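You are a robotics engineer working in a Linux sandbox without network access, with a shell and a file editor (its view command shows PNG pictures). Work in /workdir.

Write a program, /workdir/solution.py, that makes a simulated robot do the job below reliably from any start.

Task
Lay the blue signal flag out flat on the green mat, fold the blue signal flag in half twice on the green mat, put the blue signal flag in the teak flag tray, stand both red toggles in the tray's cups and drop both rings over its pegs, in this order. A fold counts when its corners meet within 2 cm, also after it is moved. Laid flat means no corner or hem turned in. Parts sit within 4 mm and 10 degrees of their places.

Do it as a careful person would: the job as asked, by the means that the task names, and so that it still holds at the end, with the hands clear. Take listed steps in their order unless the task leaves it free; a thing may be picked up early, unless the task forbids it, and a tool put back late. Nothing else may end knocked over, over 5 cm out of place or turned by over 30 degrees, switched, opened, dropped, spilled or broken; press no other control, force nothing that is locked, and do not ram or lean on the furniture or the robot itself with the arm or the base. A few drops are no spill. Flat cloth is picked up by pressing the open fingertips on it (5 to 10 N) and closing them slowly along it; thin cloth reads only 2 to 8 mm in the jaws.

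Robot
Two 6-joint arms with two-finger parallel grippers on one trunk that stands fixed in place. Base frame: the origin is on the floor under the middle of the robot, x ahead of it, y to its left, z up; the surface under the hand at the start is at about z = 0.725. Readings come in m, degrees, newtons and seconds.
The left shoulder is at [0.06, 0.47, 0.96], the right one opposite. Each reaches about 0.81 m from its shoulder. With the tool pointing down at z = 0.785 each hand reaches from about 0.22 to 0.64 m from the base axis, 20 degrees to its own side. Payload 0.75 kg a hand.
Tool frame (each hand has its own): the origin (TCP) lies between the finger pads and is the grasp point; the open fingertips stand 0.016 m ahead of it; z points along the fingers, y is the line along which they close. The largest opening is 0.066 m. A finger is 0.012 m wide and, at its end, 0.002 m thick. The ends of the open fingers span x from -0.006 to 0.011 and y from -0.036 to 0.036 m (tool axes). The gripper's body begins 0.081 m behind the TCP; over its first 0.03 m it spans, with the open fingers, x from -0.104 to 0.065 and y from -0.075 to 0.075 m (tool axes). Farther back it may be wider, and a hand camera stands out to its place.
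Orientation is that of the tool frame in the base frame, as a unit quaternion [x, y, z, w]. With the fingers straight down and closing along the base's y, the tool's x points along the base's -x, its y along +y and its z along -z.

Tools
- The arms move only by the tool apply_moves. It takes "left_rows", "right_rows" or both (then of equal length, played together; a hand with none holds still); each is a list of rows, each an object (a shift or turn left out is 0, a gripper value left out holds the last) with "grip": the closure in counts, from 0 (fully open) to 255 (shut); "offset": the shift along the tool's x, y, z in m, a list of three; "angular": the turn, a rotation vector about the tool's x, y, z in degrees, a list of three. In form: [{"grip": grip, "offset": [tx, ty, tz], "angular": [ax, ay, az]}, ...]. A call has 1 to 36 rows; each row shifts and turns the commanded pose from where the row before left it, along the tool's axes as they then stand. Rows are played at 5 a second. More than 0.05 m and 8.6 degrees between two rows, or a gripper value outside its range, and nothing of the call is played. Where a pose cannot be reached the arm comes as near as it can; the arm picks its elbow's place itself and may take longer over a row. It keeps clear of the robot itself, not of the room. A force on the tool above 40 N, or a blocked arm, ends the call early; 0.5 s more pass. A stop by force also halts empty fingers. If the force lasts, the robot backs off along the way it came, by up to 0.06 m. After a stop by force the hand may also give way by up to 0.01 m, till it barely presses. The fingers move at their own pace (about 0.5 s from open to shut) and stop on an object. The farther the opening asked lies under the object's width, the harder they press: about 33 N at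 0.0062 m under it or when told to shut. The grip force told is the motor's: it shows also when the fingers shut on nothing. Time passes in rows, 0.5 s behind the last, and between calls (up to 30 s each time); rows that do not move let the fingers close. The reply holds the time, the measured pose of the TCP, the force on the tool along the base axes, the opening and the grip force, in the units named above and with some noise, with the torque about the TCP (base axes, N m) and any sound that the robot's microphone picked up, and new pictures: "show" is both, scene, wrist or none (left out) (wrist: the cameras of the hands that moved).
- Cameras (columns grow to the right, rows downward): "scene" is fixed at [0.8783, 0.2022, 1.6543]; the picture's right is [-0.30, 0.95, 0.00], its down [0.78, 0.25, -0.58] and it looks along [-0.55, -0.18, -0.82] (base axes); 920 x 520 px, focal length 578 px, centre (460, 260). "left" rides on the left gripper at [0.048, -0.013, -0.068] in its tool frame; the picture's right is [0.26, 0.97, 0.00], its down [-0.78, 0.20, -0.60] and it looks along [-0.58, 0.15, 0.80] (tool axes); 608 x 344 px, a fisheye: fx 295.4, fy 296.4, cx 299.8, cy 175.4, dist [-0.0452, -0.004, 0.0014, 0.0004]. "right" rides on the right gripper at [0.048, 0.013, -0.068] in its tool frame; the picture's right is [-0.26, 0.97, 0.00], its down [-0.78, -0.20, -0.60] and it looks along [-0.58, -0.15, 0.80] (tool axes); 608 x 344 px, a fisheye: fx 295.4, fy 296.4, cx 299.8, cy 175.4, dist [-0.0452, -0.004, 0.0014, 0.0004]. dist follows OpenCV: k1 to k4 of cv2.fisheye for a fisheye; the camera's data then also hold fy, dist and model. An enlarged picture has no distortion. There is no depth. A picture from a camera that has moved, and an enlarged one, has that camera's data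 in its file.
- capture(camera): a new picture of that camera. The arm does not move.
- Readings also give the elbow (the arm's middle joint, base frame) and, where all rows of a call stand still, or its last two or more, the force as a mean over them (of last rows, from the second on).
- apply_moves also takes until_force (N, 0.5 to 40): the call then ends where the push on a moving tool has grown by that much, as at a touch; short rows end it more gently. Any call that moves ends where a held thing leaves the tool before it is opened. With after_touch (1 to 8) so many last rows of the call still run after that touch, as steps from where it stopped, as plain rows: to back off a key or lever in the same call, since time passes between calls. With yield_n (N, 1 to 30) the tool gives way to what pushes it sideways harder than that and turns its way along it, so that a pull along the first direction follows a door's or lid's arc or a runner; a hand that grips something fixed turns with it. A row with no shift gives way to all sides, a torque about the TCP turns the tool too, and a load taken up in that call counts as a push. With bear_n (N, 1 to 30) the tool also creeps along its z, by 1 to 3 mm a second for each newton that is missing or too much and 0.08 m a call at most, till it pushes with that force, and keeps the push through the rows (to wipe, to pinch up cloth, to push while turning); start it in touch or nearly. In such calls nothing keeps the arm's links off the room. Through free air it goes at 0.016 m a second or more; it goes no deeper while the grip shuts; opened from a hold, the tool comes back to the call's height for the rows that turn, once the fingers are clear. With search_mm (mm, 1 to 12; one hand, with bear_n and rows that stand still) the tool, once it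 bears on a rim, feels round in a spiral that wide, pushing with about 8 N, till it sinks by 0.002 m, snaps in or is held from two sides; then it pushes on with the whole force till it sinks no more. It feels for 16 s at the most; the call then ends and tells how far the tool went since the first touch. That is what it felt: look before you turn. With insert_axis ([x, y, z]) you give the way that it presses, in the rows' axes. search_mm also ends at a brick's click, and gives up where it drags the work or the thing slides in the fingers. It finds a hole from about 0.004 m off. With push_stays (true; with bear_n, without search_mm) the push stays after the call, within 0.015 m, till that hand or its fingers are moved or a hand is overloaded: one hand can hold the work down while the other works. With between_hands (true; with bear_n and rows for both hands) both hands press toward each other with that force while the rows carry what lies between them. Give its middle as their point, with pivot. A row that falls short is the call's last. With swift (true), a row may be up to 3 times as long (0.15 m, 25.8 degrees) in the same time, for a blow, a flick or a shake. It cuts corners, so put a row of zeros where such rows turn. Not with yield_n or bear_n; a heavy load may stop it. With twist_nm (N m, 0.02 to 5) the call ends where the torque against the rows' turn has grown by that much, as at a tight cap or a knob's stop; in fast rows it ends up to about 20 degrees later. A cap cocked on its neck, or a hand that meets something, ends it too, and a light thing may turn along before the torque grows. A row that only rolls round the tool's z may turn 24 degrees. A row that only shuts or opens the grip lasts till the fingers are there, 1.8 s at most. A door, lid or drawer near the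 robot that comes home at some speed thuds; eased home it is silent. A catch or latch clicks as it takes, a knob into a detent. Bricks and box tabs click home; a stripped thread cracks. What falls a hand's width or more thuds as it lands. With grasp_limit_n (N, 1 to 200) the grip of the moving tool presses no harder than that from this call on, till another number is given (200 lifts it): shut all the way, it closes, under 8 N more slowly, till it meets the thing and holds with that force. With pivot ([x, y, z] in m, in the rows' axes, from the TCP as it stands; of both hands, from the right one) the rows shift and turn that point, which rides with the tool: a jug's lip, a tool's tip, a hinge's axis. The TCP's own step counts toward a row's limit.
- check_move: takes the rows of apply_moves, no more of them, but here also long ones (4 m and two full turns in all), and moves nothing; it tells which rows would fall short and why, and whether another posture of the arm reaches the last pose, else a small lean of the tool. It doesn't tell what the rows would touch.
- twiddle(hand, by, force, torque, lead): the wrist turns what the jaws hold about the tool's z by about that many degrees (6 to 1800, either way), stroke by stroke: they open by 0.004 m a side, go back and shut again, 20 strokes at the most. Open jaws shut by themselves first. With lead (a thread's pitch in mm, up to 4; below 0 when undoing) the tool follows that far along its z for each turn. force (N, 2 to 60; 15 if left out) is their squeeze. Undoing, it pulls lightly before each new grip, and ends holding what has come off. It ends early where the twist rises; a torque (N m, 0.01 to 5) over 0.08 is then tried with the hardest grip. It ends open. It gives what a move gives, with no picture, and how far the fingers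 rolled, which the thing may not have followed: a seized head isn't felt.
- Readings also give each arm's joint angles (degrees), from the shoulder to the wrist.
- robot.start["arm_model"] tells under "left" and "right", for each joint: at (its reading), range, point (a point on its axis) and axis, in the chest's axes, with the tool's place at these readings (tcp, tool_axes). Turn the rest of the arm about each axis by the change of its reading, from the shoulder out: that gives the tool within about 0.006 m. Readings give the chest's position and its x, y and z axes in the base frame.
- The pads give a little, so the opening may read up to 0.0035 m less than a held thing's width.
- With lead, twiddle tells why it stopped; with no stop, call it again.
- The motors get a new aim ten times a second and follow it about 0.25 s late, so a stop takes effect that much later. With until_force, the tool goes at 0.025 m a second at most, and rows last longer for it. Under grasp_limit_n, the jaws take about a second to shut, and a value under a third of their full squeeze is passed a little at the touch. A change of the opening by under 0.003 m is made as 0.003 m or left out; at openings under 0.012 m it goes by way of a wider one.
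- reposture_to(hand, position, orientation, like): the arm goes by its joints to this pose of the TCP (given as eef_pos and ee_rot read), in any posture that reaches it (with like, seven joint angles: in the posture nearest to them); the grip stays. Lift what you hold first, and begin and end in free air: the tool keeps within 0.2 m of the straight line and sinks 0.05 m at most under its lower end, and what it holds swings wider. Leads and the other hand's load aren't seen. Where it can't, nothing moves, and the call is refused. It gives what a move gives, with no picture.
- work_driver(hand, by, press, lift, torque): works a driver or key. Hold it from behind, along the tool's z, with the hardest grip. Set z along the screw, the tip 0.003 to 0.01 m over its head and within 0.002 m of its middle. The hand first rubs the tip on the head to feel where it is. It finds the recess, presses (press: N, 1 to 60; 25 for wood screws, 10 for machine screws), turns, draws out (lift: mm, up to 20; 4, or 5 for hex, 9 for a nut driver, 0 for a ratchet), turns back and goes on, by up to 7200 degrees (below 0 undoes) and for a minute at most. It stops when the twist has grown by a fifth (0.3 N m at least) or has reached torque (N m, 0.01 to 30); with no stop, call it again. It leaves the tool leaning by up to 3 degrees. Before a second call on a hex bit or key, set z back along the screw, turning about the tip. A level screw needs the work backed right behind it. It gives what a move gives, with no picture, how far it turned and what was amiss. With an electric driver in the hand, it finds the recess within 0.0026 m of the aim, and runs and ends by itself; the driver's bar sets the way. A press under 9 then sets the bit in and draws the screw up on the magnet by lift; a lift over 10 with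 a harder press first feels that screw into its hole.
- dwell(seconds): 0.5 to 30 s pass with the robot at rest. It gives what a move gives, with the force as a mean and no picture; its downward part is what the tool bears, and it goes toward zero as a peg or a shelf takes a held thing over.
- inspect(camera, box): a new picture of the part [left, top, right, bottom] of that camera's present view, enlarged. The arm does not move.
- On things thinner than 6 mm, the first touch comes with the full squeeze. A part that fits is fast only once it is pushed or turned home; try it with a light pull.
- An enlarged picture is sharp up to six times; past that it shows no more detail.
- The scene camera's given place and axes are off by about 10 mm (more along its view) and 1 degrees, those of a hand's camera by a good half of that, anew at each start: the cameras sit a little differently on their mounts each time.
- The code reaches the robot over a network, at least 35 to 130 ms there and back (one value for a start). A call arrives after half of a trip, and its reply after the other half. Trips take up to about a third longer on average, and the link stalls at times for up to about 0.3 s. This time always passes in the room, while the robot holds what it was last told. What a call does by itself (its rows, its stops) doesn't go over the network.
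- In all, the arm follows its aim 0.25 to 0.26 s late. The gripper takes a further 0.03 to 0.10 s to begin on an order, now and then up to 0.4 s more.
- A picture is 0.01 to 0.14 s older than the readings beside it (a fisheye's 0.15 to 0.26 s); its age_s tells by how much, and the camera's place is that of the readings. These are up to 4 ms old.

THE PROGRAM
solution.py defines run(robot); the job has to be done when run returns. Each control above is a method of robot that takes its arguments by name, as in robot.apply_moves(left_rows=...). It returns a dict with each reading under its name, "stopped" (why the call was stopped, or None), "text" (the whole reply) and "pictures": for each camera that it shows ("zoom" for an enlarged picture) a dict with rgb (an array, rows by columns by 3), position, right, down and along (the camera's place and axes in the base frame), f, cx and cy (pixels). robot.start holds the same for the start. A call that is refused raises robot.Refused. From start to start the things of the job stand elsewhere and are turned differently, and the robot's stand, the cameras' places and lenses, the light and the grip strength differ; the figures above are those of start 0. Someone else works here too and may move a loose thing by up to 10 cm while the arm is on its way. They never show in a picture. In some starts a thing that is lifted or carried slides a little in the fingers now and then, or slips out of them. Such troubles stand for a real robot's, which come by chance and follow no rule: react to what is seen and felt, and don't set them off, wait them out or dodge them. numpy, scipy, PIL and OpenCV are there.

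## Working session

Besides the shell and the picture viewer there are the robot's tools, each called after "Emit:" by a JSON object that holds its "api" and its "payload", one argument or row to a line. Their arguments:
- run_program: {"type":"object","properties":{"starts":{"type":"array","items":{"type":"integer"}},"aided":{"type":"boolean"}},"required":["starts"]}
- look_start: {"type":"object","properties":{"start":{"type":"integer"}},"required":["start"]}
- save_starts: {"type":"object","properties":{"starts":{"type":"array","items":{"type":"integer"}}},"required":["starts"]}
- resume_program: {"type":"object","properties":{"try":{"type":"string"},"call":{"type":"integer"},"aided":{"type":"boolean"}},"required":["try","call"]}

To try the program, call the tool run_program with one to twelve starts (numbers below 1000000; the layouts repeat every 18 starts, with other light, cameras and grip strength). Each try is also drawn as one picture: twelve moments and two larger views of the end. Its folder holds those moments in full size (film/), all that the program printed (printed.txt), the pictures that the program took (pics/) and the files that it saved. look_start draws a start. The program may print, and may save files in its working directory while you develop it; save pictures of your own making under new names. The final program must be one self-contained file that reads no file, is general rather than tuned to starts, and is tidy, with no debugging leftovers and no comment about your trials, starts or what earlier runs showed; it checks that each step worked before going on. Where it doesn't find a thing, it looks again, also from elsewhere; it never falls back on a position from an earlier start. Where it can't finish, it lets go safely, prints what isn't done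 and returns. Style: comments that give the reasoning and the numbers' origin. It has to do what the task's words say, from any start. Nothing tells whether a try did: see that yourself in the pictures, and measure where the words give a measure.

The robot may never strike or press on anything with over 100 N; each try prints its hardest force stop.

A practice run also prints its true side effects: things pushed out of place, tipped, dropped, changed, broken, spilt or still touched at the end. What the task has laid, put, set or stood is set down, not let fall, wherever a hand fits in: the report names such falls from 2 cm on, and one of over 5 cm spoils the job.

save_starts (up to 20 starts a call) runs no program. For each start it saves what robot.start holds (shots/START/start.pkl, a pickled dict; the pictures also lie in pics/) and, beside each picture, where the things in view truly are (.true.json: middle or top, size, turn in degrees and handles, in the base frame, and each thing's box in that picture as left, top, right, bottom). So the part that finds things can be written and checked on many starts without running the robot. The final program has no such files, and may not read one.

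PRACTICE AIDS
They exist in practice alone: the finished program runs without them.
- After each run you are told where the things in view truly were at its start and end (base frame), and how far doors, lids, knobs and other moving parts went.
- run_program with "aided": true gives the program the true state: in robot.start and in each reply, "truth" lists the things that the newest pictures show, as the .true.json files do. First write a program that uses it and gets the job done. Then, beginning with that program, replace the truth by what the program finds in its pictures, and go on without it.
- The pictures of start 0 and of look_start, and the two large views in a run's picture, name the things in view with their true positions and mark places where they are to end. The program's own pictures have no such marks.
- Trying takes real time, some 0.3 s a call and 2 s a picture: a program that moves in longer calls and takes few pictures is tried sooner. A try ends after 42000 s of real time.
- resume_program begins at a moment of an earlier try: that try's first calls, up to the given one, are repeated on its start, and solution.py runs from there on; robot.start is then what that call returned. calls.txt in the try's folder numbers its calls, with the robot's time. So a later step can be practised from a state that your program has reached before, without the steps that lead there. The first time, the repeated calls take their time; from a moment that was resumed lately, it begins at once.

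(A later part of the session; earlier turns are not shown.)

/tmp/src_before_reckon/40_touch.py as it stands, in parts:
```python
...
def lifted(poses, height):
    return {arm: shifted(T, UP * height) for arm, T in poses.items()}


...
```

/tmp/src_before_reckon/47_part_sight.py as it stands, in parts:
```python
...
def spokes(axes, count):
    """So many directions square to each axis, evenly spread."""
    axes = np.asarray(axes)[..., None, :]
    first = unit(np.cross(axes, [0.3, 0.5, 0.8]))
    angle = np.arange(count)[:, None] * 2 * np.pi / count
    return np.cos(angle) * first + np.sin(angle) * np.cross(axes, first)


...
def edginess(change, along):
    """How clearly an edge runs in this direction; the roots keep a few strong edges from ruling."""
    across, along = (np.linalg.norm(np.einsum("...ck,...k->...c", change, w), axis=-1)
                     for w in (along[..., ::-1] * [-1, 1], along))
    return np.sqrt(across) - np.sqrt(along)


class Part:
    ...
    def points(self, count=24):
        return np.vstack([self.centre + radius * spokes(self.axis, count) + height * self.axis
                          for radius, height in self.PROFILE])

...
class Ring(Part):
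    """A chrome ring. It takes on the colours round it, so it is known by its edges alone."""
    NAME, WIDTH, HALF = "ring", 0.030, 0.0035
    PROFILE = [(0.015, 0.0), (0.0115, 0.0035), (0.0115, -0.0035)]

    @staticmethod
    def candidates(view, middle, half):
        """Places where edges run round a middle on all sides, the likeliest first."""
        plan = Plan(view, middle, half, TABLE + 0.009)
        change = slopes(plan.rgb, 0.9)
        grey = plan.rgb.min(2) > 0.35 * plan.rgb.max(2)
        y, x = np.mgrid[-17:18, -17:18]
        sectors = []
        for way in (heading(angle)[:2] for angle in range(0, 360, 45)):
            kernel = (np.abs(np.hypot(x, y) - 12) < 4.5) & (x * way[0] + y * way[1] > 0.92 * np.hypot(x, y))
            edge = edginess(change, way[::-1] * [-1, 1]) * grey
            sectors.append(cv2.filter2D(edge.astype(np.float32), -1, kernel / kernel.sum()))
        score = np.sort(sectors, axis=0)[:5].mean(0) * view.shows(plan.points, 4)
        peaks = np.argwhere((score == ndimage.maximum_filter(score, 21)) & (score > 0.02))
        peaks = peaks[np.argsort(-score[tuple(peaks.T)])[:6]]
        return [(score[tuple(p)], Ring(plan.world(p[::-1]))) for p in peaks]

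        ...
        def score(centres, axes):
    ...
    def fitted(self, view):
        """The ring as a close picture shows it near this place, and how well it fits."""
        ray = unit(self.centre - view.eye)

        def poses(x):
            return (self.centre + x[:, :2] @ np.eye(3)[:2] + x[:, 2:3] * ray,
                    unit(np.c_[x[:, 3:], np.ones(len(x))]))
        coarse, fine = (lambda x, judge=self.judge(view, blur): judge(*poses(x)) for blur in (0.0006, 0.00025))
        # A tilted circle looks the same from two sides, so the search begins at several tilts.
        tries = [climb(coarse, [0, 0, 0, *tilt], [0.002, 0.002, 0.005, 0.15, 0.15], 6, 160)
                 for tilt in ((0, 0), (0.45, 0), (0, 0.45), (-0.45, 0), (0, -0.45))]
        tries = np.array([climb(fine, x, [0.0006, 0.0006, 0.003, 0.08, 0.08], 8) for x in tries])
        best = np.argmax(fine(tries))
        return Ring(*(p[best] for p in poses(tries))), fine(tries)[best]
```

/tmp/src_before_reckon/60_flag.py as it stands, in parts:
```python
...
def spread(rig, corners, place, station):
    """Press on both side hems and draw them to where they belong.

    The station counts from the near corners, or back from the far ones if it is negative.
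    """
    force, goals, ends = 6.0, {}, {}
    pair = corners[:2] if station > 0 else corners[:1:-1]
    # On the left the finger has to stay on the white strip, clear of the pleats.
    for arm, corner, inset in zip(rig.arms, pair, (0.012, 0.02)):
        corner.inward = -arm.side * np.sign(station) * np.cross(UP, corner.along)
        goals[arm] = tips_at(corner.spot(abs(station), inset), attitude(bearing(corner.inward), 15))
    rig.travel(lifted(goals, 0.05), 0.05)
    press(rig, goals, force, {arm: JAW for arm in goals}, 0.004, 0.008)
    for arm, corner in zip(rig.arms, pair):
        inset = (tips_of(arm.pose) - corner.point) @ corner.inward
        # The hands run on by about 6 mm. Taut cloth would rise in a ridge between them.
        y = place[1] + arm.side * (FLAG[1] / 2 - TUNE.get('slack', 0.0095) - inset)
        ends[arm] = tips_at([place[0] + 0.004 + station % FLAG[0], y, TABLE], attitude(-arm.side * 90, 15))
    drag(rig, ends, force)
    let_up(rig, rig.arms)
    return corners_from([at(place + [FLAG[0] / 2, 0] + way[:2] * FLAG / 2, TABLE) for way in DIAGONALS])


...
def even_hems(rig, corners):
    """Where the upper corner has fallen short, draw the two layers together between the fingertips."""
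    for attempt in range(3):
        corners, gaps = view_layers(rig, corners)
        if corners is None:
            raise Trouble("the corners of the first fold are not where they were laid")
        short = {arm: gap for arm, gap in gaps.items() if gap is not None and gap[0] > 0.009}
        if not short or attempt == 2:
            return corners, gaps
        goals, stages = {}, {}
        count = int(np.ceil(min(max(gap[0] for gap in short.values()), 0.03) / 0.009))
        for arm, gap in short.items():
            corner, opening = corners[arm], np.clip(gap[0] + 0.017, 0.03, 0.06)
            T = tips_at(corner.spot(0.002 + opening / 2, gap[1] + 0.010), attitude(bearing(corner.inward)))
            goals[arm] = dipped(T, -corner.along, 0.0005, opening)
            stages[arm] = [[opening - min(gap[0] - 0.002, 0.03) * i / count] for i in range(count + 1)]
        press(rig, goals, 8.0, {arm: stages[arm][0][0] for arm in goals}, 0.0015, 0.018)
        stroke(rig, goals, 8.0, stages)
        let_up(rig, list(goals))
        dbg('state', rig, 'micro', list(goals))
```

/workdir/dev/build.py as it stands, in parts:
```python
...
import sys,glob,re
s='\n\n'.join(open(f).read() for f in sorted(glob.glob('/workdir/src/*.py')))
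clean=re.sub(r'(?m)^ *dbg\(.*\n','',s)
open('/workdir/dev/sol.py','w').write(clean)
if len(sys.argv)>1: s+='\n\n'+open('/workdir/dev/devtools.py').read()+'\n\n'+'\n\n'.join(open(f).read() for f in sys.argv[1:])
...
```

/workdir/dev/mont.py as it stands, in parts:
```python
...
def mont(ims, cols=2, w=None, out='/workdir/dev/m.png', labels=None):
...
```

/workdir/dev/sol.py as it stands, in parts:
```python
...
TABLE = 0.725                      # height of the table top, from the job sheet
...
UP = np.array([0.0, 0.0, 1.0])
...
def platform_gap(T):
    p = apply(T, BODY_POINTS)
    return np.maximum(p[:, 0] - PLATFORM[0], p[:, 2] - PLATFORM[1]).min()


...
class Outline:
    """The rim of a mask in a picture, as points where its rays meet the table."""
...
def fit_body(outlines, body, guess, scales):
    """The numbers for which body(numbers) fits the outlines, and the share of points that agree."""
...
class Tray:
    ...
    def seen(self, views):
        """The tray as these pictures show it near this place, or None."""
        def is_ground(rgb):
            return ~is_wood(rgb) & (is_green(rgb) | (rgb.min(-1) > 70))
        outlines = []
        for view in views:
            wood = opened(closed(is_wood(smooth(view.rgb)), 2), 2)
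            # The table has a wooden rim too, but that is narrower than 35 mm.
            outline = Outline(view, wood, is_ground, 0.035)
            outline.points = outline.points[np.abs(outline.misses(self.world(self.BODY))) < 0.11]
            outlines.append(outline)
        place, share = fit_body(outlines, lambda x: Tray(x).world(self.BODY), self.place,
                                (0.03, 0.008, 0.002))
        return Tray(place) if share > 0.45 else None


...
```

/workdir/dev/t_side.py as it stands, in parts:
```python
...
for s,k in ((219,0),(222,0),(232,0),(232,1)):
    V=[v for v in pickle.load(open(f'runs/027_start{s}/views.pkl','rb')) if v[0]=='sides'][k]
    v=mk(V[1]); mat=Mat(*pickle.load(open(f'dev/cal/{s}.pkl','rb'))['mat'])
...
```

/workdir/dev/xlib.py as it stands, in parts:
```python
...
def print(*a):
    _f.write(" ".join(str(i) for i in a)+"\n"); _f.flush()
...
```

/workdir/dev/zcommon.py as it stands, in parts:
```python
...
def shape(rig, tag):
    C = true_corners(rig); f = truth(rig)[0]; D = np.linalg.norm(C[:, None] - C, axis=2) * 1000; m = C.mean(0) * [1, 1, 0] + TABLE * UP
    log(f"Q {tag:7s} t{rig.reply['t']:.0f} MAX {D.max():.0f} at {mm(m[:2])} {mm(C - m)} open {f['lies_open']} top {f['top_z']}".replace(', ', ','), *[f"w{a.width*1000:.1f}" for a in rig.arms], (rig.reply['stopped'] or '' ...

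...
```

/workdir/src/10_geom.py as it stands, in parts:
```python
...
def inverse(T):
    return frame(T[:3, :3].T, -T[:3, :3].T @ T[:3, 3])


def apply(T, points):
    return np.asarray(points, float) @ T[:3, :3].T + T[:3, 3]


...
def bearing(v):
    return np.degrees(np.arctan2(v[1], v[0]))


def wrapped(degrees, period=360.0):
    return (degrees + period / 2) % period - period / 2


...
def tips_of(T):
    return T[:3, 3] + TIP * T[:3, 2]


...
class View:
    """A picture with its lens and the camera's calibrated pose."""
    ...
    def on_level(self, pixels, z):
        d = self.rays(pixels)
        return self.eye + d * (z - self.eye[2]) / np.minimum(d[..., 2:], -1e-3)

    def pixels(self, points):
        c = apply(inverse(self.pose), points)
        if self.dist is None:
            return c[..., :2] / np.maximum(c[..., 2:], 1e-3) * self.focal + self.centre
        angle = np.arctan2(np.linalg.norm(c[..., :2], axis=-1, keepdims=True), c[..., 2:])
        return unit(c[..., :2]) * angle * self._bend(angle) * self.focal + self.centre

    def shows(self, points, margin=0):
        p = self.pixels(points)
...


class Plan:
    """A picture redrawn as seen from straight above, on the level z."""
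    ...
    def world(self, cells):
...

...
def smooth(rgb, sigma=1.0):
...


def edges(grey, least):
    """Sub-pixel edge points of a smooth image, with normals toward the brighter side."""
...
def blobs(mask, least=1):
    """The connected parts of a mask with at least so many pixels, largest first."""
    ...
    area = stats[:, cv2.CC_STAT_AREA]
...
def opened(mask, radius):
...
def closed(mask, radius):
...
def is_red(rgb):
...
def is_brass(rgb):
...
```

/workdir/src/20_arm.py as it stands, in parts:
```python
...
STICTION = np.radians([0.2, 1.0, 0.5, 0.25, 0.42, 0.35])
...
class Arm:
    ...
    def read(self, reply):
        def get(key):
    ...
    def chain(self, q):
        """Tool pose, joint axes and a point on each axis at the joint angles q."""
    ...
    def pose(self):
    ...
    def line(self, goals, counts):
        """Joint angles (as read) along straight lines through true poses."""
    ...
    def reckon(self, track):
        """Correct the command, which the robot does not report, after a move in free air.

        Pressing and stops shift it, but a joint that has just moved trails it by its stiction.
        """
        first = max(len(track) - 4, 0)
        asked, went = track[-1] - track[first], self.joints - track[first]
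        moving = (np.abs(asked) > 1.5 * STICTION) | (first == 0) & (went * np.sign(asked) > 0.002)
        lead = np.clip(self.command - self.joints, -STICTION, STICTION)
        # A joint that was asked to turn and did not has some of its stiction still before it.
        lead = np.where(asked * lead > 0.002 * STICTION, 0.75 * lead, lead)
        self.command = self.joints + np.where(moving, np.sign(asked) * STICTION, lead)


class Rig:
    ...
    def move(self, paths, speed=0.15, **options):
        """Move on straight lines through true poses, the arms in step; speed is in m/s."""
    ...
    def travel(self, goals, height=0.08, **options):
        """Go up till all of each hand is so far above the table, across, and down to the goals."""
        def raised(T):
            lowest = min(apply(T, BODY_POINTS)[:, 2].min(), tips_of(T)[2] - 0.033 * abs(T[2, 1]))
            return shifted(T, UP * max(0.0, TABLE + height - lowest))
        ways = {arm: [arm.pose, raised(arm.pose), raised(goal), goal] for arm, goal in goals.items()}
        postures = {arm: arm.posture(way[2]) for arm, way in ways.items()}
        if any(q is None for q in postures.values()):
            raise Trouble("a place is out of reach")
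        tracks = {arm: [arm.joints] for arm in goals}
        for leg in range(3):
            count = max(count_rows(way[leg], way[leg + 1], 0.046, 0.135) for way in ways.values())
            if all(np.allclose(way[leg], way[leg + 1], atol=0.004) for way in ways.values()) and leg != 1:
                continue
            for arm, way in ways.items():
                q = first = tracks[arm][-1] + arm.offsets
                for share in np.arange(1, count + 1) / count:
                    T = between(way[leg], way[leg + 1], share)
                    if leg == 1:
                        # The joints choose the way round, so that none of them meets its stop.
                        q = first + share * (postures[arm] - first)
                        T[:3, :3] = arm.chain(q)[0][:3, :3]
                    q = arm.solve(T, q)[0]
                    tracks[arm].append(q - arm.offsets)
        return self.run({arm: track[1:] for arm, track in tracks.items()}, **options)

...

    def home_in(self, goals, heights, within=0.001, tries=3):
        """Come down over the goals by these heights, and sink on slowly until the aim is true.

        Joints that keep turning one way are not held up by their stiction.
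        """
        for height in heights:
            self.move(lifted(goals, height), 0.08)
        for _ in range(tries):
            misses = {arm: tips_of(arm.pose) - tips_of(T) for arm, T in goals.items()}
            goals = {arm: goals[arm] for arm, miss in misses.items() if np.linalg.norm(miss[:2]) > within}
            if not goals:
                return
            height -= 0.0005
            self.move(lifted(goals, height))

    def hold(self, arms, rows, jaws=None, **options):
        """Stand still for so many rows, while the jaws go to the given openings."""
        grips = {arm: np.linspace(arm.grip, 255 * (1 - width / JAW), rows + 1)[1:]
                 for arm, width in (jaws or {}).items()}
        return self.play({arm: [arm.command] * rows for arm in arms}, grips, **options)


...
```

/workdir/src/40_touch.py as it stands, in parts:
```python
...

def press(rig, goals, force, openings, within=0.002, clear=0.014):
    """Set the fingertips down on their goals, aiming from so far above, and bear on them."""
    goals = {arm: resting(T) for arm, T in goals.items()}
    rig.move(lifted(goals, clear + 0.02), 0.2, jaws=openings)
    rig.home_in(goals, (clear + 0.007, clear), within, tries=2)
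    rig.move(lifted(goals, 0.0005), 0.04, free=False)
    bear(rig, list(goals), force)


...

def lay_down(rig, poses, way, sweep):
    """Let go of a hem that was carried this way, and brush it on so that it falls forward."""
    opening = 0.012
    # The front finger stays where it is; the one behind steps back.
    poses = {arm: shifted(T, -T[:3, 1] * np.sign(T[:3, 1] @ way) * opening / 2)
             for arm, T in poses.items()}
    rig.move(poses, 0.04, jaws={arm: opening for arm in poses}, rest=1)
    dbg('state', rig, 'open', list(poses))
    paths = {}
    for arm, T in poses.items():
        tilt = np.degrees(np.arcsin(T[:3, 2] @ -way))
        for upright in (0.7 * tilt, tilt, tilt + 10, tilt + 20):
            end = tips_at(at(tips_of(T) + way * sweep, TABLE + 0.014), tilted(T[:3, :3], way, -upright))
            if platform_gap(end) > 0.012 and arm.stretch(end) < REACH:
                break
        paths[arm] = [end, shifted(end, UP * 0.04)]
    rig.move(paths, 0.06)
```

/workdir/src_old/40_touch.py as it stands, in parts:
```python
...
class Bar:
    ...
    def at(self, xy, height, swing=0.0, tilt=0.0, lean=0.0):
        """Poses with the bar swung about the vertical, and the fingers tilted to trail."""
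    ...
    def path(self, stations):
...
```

```bash
cd /workdir; python3 - <<'E'
s=open('src/20_arm.py').read()
s=s.replace('''        # A joint that was asked to turn and did not has some of its stiction still before it.
        lead = np.where(asked * lead > 0.002 * STICTION, 0.75 * lead, lead)
''','')
a=s.index("    def home_in("); b=s.index("    def hold(")
s=s[:a]+'''    def home_in(self, goals, heights, force=10.0):
        """Come down over the goals by these heights; tells whether the way was free.

        Each step makes up for the last one's miss. Joints that keep turning one way
        are not held up by their stiction, so three steps end within about 1 mm.
        """
        for height in heights:
            reply = self.move(lifted(goals, height), 0.07)
            if reply["stopped"] or any(arm.force[2] > force for arm in goals):
                return False
        return True

'''+s[b:]
s=s.replace('''                        T[:3, :3] = arm.chain(q)[0][:3, :3]
''','''                        T[:3, :3] = arm.chain(q)[0][:3, :3]
                        T[0, 3] += max(0.0, 0.015 - platform_gap(T))
''')
open('src/20_arm.py','w').write(s)
s=open('src/40_touch.py').read()
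s=s.replace("def press(rig, goals, force, openings, within=0.002, clear=0.014):","def press(rig, goals, force, openings, clear):")
s=s.replace("    rig.home_in(goals, (clear + 0.007, clear), within, tries=2)\n","    rig.home_in(goals, (clear + 0.008, clear))\n")
a=s.index("\n\ndef lay_down"); s=s[:a]
open('src/40_touch.py','w').write(s)
s=open('src/60_flag.py').read()
s=s.replace("for arm in goals}, 0.004, 0.008)","for arm in goals}, 0.008)").replace("for arm in goals}, 0.0015, 0.018)","for arm in goals}, 0.018)")
open('src/60_flag.py','w').write(s)

s=open('src/47_part_sight.py').read()
s=s.replace("return np.sqrt(across) - np.sqrt(along)","return np.sqrt(across) - 0.7 * np.sqrt(along)")
s=s.replace('''    NAME, WIDTH, HALF = "ring", 0.030, 0.0035
''','''    NAME, WIDTH, HALF = "ring", 0.030, 0.0035
    GRIP, BITE = 0.0, 0.0032       # where along its axis it is held, and how far the tips pass that point
''')
s=s.replace("(score > 0.02))","(score > 0.08))").replace("[:6]]","[:4]]").replace("return [(score[tuple(p)], Ring(plan.world(p[::-1]))) for p in peaks]","return [Ring(plan.world(p[::-1])) for p in peaks]")
s=s.replace('''near this place, and how well it fits."""''','''near this place, or None."""''')
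s=s.replace('''        return Ring(*(p[best] for p in poses(tries))), fine(tries)[best]
''','''        dbg('log', 'ring fit', fine(tries)[best].round(2))
        # A ring scores 0.25 and more, anything else 0.15 at most.
        return Ring(*(p[best] for p in poses(tries))) if fine(tries)[best] > 0.19 else None


class Toggle(Part):
    NAME, WIDTH, HALF = "toggle", 0.018, 0.0225
    GRIP, BITE = 0.0125, 0.004
    PROFILE = [(0.008, -0.0225), (0.009, -0.0215), (0.009, 0.0215), (0.008, 0.0225)]

    @staticmethod
    def candidates(view, middle, half):
        plan = Plan(view, middle, half, TABLE + 0.022)
        red = opened(closed(is_red(smooth(plan.rgb)), 3), 3) & view.shows(plan.points)
        return [Toggle(plan.points[part].mean(0)) for part in blobs(red, 120) if part.sum() < 4000]

    def fitted(self, view):
        """The toggle as a close picture shows it near this place, or None."""
        scale = 0.001 * view.focal[0] / np.linalg.norm(self.centre - view.eye)
        # Its glossy waist mirrors the ground, which can cut the red in two.
        red = opened(closed(is_red(smooth(view.rgb)), round(2 * scale)), round(scale))
        spot = view.pixels(self.centre)[::-1]
        parts = [(np.linalg.norm(np.argwhere(part) - spot, axis=1).min(), part) for part in blobs(red, 100 * scale ** 2)]
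        gap, red = min(parts, key=lambda p: p[0], default=(np.inf, None))
        if gap > 15 * scale:
            return None
        outline = Outline(view, red, lambda rgb: rgb.max(-1) > 0.3 * np.percentile(view.rgb.max(2), 80))
        patch = view.on_level(np.argwhere(red)[::7, ::-1], self.centre[2])
        middle = patch.mean(0)
        lengthwise = np.linalg.svd(patch - middle, full_matrices=False)[2][0]
        fits = []
        for axis in (UP, lengthwise, self.axis):
            def toggle(x):
                return Toggle(x[:3], axis + x[3:] @ spokes(axis, 4)[:2])
            x, share = fit_body([outline], lambda x: toggle(x).points(32), np.r_[middle, 0, 0], (0.002, 0.0003))
            found = toggle(x)
            area = cv2.contourArea(cv2.convexHull(view.pixels(found.points()).astype(np.float32)))
            if abs(found.centre[2] - self.centre[2]) < 0.035:
                fits.append((share * min(red.sum() / area, 1), found))
        share, found = max(fits, key=lambda f: f[0], default=(0, None))
        dbg('log', 'toggle fit', [round(f[0], 2) for f in fits])
        return found if share > 0.3 else None


def socket_seen(view, top, radius):
    """The middle of a cup's or peg's brass top, which has this radius and is expected here; or None."""
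    plan = Plan(view, top, 0.024, top[2], 0.0002)
    brass = opened(closed(is_brass(smooth(plan.rgb, 1.5)), 4), 2) & view.shows(plan.points)
    for part in blobs(brass, 500):
        hull = cv2.convexHull(np.argwhere(part)[:, ::-1])
        rim = plan.world(edges(smooth(cv2.fillConvexPoly(np.zeros(part.shape), hull, 255)), 25)[0])

        def misses(xy):
            return np.linalg.norm(rim[:, :2] - xy, axis=1) - radius
        xy = least_squares(misses, rim[:, :2].mean(0), loss="cauchy", f_scale=0.0003, x_scale=0.001).x
        dbg('log', 'socket', (np.percentile(misses(xy), [10, 50, 90]) * 1000).round(1))
        if np.mean(np.abs(misses(xy)) < 0.0008) > 0.6:
            return at(xy, top[2])
    return None
''')
open('src/47_part_sight.py','w').write(s)
E
python3 dev/build.py dev/p1.py; cat > dev/tp.py <<'E'
import sys,glob,pickle,time,re,json; sys.path.insert(0,'/workdir/dev')
from mont import mont
exec('\n\n'.join(open(f).read() for f in sorted(glob.glob('/workdir/src/*.py'))))
NOTE=[]
def dbg(kind,*a):
    if kind=='log': NOTE.append(' '.join(map(str,a)).replace('np.float64',''))
def note():
    s='; '.join(NOTE); NOTE.clear(); return s
def mk(d):
    v=View.__new__(View); v.rgb=d['rgb'].astype(np.float32); v.focal=d['focal']; v.centre=d['centre']; v.dist=d['dist']; v.pose=d['pose']; v.eye=v.pose[:3,3]; return v
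np.set_printoptions(suppress=True,linewidth=200,precision=3)
def mm(x): return (np.asarray(x)*1000).round().astype(int).tolist()
def load(run,tags):
    for d in sorted(glob.glob(f'/workdir/runs/{run}_start*' if len(run)==3 else f'/workdir/runs/{run}')):
        for tag,v,T,off in pickle.load(open(d+'/views.pkl','rb')):
            if tag in tags: yield int(d.split('start')[-1]),tag,mk(v),v,T,np.r_[off,0]
def things(T,name,off): return [(np.array(t['centre'])+off,t) for t in T if t['name']==name]
E
cat > /tmp/a.py <<'E'
exec(open('/workdir/dev/tp.py').read())
for s,tag,v,d,T,off in load('040',('look','lookz','hover','hoverz','held','heldz','socketz')):
    if tag[-1]!='z': whole=v; continue
    c=v.on_level(np.array(v.rgb.shape[1::-1])/2,TABLE+0.02 if tag!='heldz' else tips_of(d['tool'])[2]-0.005)
    if tag=='socketz':
        cup=v.rgb.shape and not globals().get('cup'); c=v.on_level(np.array(v.rgb.shape[1::-1])/2,TABLE+(0.022 if cup else 0.028))
        r=socket_seen(v,c,0.013 if cup else 0.006); print(s,'cup' if cup else 'peg',None if r is None else mm(r-c),note()); continue
    p,t=min(things(T,'halyard ring',off)+things(T,'flag toggle',off),key=lambda a:np.linalg.norm(a[0]-c))
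    K=Ring if t['name']=='halyard ring' else Toggle
    if K is Ring and tag!='heldz' and s not in(217,220): continue
    t0=time.time(); g=K(p+[0.001,0.001,0.002]) if tag=='heldz' else (K.candidates(whole,p,0.04) or [K(p)])[0]; r=g.fitted(v)
    print(s,tag,K.NAME,mm(g.centre-p),*(('fit',((r.centre-p)*1000).round(1),f"tilt {r.tilt:.0f}/{t['tilt']} dir {wrapped(bearing(r.axis)-t['yaw'],180):.0f}" ) if r else ['NONE']),note(),f'{time.time()-t0:.1f}s',*([(apply(inverse(d['tool']),r.centre)*1000).round(1)] if r and tag=='heldz' else []))
E
python3 /tmp/a.py > /tmp/o.txt; grep toggle /tmp/o.txt | cut -c1-140; grep ring /tmp/o.txt | cut -c1-140; grep -E "cup|peg" /tmp/o.txt | paste - - 
```

```text
216 lookz toggle [2, 2, 0] fit [-0.   1.  -3.3] tilt 0/0 dir 82 toggle fit [(0.56), (0.27), (0.56)] 0.4s
216 lookz toggle [6, 0, -9] fit [ 0.1  0.1 -1.1] tilt 0/0 dir 3 toggle fit [(0.89), (0.56), (0.89)] 0.3s
216 hoverz toggle [2, 2, 0] fit [ 4.   4.9 -0.7] tilt 19/0 dir 10 toggle fit [(0.89), (0.17), (0.89)] 0.4s
216 heldz toggle [1, 1, 2] fit [ 1.9  1.8 -6.3] tilt 5/1 dir -25 toggle fit [(0.75), (0.75), (0.75)] 0.3s [-7.1  1.3 23.6]
217 lookz toggle [-4, 0, 13] fit [ 1.2 -0.5 -4.6] tilt 82/90 dir -90 toggle fit [(0.74), (0.74), (0.74)] 0.5s
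217 lookz toggle [-4, 0, 13] fit [ 2.5  0.6 -6.6] tilt 87/90 dir 90 toggle fit [(0.75), (0.78), (0.75)] 0.4s
218 lookz toggle [-2, -1, 0] fit [-0.2  0.4 -0.8] tilt 15/0 dir 84 toggle fit [(0.85), (0.48), (0.85)] 0.4s
218 lookz toggle [4, 0, -9] fit [-2.1 -0.2 -1.7] tilt 0/0 dir 17 toggle fit [(0.62), (0.51), (0.62)] 0.3s
218 hoverz toggle [-1, 0, 0] fit [ 0.3 -1.  -0.3] tilt 15/0 dir 68 toggle fit [(0.78), (0.17), (0.78)] 0.4s
218 heldz toggle [1, 1, 2] fit [-1.7  2.3 -7.3] tilt 6/1 dir -8 toggle fit [(0.16), (0.34), (0.16)] 0.4s [ 4.5  3.2 30.3]
218 heldz toggle [1, 1, 2] NONE  0.0s
219 lookz toggle [-4, 0, 13] fit [ 0.1 -1.2 -4.7] tilt 82/90 dir -89 toggle fit [(0.84), (0.84), (0.84)] 0.3s
219 lookz toggle [4, 0, -9] fit [-0.6  0.9 -1.9] tilt 0/0 dir 9 toggle fit [(0.88), (0.64), (0.88)] 0.3s
219 hoverz toggle [4, 2, -9] fit [-1.7  0.8 -0.9] tilt 0/0 dir -6 toggle fit [(0.89), (0.58), (0.89)] 0.3s
219 heldz toggle [1, 1, 2] fit [ 0.7  1.  -5.4] tilt 4/1 dir 44 toggle fit [(0.77), (0.62), (0.77)] 0.4s [ 4.   0.7 28.5]
220 lookz toggle [7, 0, -9] fit [0.8 0.1 0.2] tilt 1/0 dir -0 toggle fit [(0.84), (0.52), (0.84)] 0.3s
220 lookz toggle [7, -2, -9] fit [ 1.5 -0.3 -2.3] tilt 1/0 dir 42 toggle fit [(0.64), (0.4), (0.64)] 0.3s
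220 hoverz toggle [8, 3, -9] fit [ 0.7  0.9 -0.7] tilt 0/0 dir 28 toggle fit [(0.85), (0.48), (0.85)] 0.3s
220 heldz toggle [1, 1, 2] fit [ 1.9  1.6 -3.7] tilt 3/1 dir 8 toggle fit [(0.76), (0.36), (0.76)] 0.4s [-0.5  1.7 28.2]
221 lookz toggle [5, 1, 0] fit [ 3.3  0.8 -3.9] tilt 0/0 dir 22 toggle fit [(0.47), (0.47)] 0.4s
221 lookz toggle [8, -1, -9] fit [ 2.2  0.1 -3.2] tilt 1/0 dir -26 toggle fit [(0.88), (0.48), (0.88)] 0.3s
221 hoverz toggle [11, 4, 0] NONE toggle fit [(0.19), (0.19), (0.19)] 0.4s
221 heldz toggle [1, 1, 2] fit [ 14.6   4.6 -16.6] tilt 22/0 dir 53 toggle fit [(0.51), (0.43), (0.51)] 0.4s [-19.2   2.9  34.2]
222 lookz toggle [-2, 2, 13] fit [ 3.9  0.3 -6.1] tilt 78/90 dir -89 toggle fit [(0.88), (0.88), (0.88)] 0.3s
222 lookz toggle [-2, 1, 13] fit [ 4.3  0.5 -5.9] tilt 89/90 dir 90 toggle fit [(0.83), (0.83), (0.83)] 0.4s
223 lookz toggle [6, 3, 0] fit [ 9.7  5.8 -0.6] tilt 23/0 dir 43 toggle fit [(0.97), (0.43), (0.97)] 0.4s
223 lookz toggle [8, 1, -9] fit [ 2.2  1.3 -2.8] tilt 1/0 dir -41 toggle fit [(0.65), (0.4), (0.65)] 0.3s
223 hoverz toggle [6, 3, 0] NONE toggle fit [(0.19), (0.14), (0.19)] 0.5s
223 heldz toggle [1, 1, 2] NONE toggle fit [(0.15), (0.21), (0.15)] 0.4s
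224 lookz toggle [6, -1, -9] fit [ 0.1 -0.3 -2.8] tilt 1/0 dir -43 toggle fit [(0.79), (0.56), (0.79)] 0.3s
224 lookz toggle [6, -3, -9] fit [ 0.9 -0.8 -3.6] tilt 1/0 dir -1 toggle fit [(0.61), (0.39), (0.61)] 0.3s
224 hoverz toggle [6, 2, -9] fit [-1.4  0.7  0.3] tilt 1/0 dir 28 toggle fit [(0.84), (0.45), (0.84)] 0.3s
224 heldz toggle [1, 1, 2] fit [-0.5  0.6 -2.3] tilt 2/0 dir -8 toggle fit [(0.79), (0.37), (0.79)] 0.3s [ 0.   0.8 24.4]
228 lookz toggle [2, 2, 0] fit [3.  3.  0.3] tilt 16/0 dir -4 toggle fit [(0.89), (0.19), (0.89)] 0.4s
228 lookz toggle [4, 0, -9] fit [-0.9 -0.6 -0.8] tilt 1/0 dir 35 toggle fit [(0.71), (0.51), (0.71)] 0.4s
228 hoverz toggle [2, 1, 0] fit [ 2.8  1.9 -0.2] tilt 15/0 dir -12 toggle fit [(0.96), (0.45), (0.96)] 0.4s
228 heldz toggle [1, 1, 2] fit [-0.8  0.1 -2.5] tilt 1/1 dir -37 toggle fit [(0.63), (0.63), (0.63)] 0.3s [ 4.2  1.5 26.6]
230 lookz toggle [1, 1, 0] fit [-1.   0.6 -2.9] tilt 1/0 dir -77 toggle fit [(0.6), (0.22), (0.6)] 0.4s
230 lookz toggle [-4, -1, 13] fit [-0.8 -2.3 -3.7] tilt 85/90 dir -89 toggle fit [(0.86), (0.86), (0.86)] 0.3s
230 hoverz toggle [2, 2, 0] fit [-1.5  0.7 -1.3] tilt 2/0 dir -80 toggle fit [(0.64), (0.16), (0.64)] 0.3s
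230 heldz toggle [1, 1, 2] fit [ 0.1  0.3 -6.2] tilt 3/1 dir 73 toggle fit [(0.55), (0.55), (0.55)] 0.4s [ 1.4  0.9 28.8]
232 lookz toggle [-1, 1, 0] fit [-1.4  1.1 -5.5] tilt 1/0 dir 13 toggle fit [(0.58), (0.58), (0.58)] 0.3s
232 lookz toggle [-7, -2, 13] fit [-2.6 -1.9 -0.7] tilt 88/90 dir 89 toggle fit [(0.74), (0.76), (0.74)] 0.4s
232 hoverz toggle [0, 1, 0] fit [-3.3 -0.1 -0.8] tilt 1/0 dir -67 toggle fit [(0.53), (0.37), (0.53)] 0.3s
232 heldz toggle [1, 1, 2] fit [-2.7  0.6 -3.8] tilt 3/1 dir -77 toggle fit [(0.63), (0.63)] 0.4s [ 2.7  1.3 26.7]
217 lookz ring [-4, 0, 6] fit [-0.2  0.2  0.8] tilt 1/0 dir -42 ring fit 0.31 0.6s
217 lookz ring [1, -1, -3] fit [-0.3 -0.3 -0.2] tilt 1/0 dir 54 ring fit 0.26 0.5s
217 hoverz ring [1, 0, 6] fit [-0.4  0.7  0.5] tilt 1/0 dir -48 ring fit 0.41 0.5s
217 heldz ring [1, 1, 2] fit [-0.7  1.4 -0.1] tilt 0/0 dir 80 ring fit 0.41 0.5s [ 0.6  0.  14.4]
219 heldz ring [1, 1, 2] fit [-2.4 -1.3 -0.4] tilt 0/0 dir 21 ring fit 0.43 0.5s [ 2.6  0.8 14.5]
220 lookz ring [-3, 1, 6] fit [-0.5  1.1  1.1] tilt 1/0 dir -47 ring fit 0.3 0.5s
220 lookz ring [2, -2, -3] fit [ 0.6 -1.2  1.1] tilt 1/0 dir 51 ring fit 0.25 0.5s
220 hoverz ring [-1, 0, 6] fit [-1.8  1.1  1. ] tilt 0/0 dir 63 ring fit 0.4 0.5s
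220 heldz ring [1, 1, 2] fit [-2.3  0.7  0. ] tilt 1/1 dir -89 ring fit 0.41 0.5s [ 1.   1.6 12.6]
221 heldz ring [1, 1, 2] fit [ 1.1  1.3 -0.8] tilt 1/1 dir 85 ring fit 0.42 0.5s [ 0.4 -0.7 12.8]
222 heldz ring [1, 1, 2] fit [1.3 2.1 0.3] tilt 1/1 dir 4 ring fit 0.45 0.5s [-0.4 -0.3 14.5]
223 heldz ring [1, 1, 2] fit [ 0.5 -0.1  0.7] tilt 1/1 dir 67 ring fit 0.41 0.5s [ 3.4  0.6 13.3]
224 heldz ring [1, 1, 2] fit [-3.7 -1.4  1.2] tilt 0/0 dir 22 ring fit 0.44 0.5s [ 4.2  1.2 11.9]
228 heldz ring [1, 1, 2] fit [-3.1  0.7 -0.3] tilt 1/1 dir -66 ring fit 0.43 0.5s [ 0.8 -0.4 12.9]
230 heldz ring [1, 1, 2] fit [-2.2  0.1 -0.4] tilt 1/1 dir -53 ring fit 0.41 0.5s [ 2.7 -0.4 14.4]
216 cup [-1, 3, 0] socket [0.1 0.2 0.2]	216 peg [1, 5, 0] socket [-1.  -0.   0.2]
217 cup [1, 4, 0] socket [0.  0.1 0.2]	217 peg [4, 4, 0] socket [-1.2  0.   0.2]
218 cup [1, 1, 0] socket [0.2 0.2 0.4]	218 peg [3, 2, 0] socket [-1.2  0.1  0.2]
219 cup [3, 3, 0] socket [-0.   0.1  0.4]	219 peg [6, 5, 0] socket [-1.2  0.1  0.2]
220 cup [2, 1, 0] socket [0.  0.1 0.2]	220 peg [3, 3, 0] socket [-1.   0.   0.3]
221 cup [3, 2, 0] socket [0.  0.1 0.2]	221 peg [5, 4, 0] socket [-0.7  0.   0.2]
222 cup [4, -1, 0] socket [-0.1  0.   0.1]	222 peg [6, 0, 0] socket [-1.3  0.1  0.3]
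223 cup [-9, 1, 0] socket [0.1 0.2 0.3]	223 peg [-6, 3, 0] socket [-0.3  0.1  0.3]
224 cup [2, 2, 0] socket [0.2 0.3 0.4]	224 peg [4, 3, 0] socket [-1.1  0.   0.3]
228 cup [2, 2, 0] socket [0.2 0.2 0.4]	228 peg [4, 3, 0] socket [-1.   0.1  0.2]
230 cup [-4, 1, 0] socket [0.  0.1 0.2]	230 peg [-1, 3, 0] socket [-0.5  0.1  0.2]
232 cup [-4, 3, 0] socket [-0.   0.1  0.3]	232 peg [-3, 4, 0] socket [-0.5  0.1  0.3]
```

```bash
cd /workdir; cat > /tmp/a.py <<'E'
exec(open('/workdir/dev/tp.py').read())
ims=[];L=[]
for s,tag,v,d,T,off in load('040',('lookz','hoverz','heldz')):
    c=v.on_level(np.array(v.rgb.shape[1::-1])/2,TABLE+0.02 if tag!='heldz' else tips_of(d['tool'])[2]-0.005)
    p,t=min(things(T,'halyard ring',off)+things(T,'flag toggle',off),key=lambda a:np.linalg.norm(a[0]-c))
    if t['name']=='halyard ring': continue
    if t['tilt']>80 and s in (217,222,232) and s not in L:
        P=Plan(v,p,0.03,TABLE+0.009,0.00013); im=np.ascontiguousarray(np.clip(P.rgb,0,255).astype(np.uint8)[...,::-1])
        for k in range(-30,31,2):
            u=int((k+30)/0.13); cv2.line(im,(u,0),(u,8+8*(k%10==0)),(0,255,255)); cv2.line(im,(0,u),(8+8*(k%10==0),u),(0,255,255))
        ims.insert(0,im); L.insert(0,s)
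    if (s,tag) in((223,'hoverz'),(221,'heldz'),(228,'hoverz')):
        u=v.pixels(p); ims.append(cv2.getRectSubPix(np.ascontiguousarray(d['rgb'][...,::-1]),(400,400),(float(u[0]),float(u[1])))); L.append(f'{s}{tag}')
mont(ims,3,450,labels=L)
E
python3 /tmp/a.py
```

```text
(no output)
```

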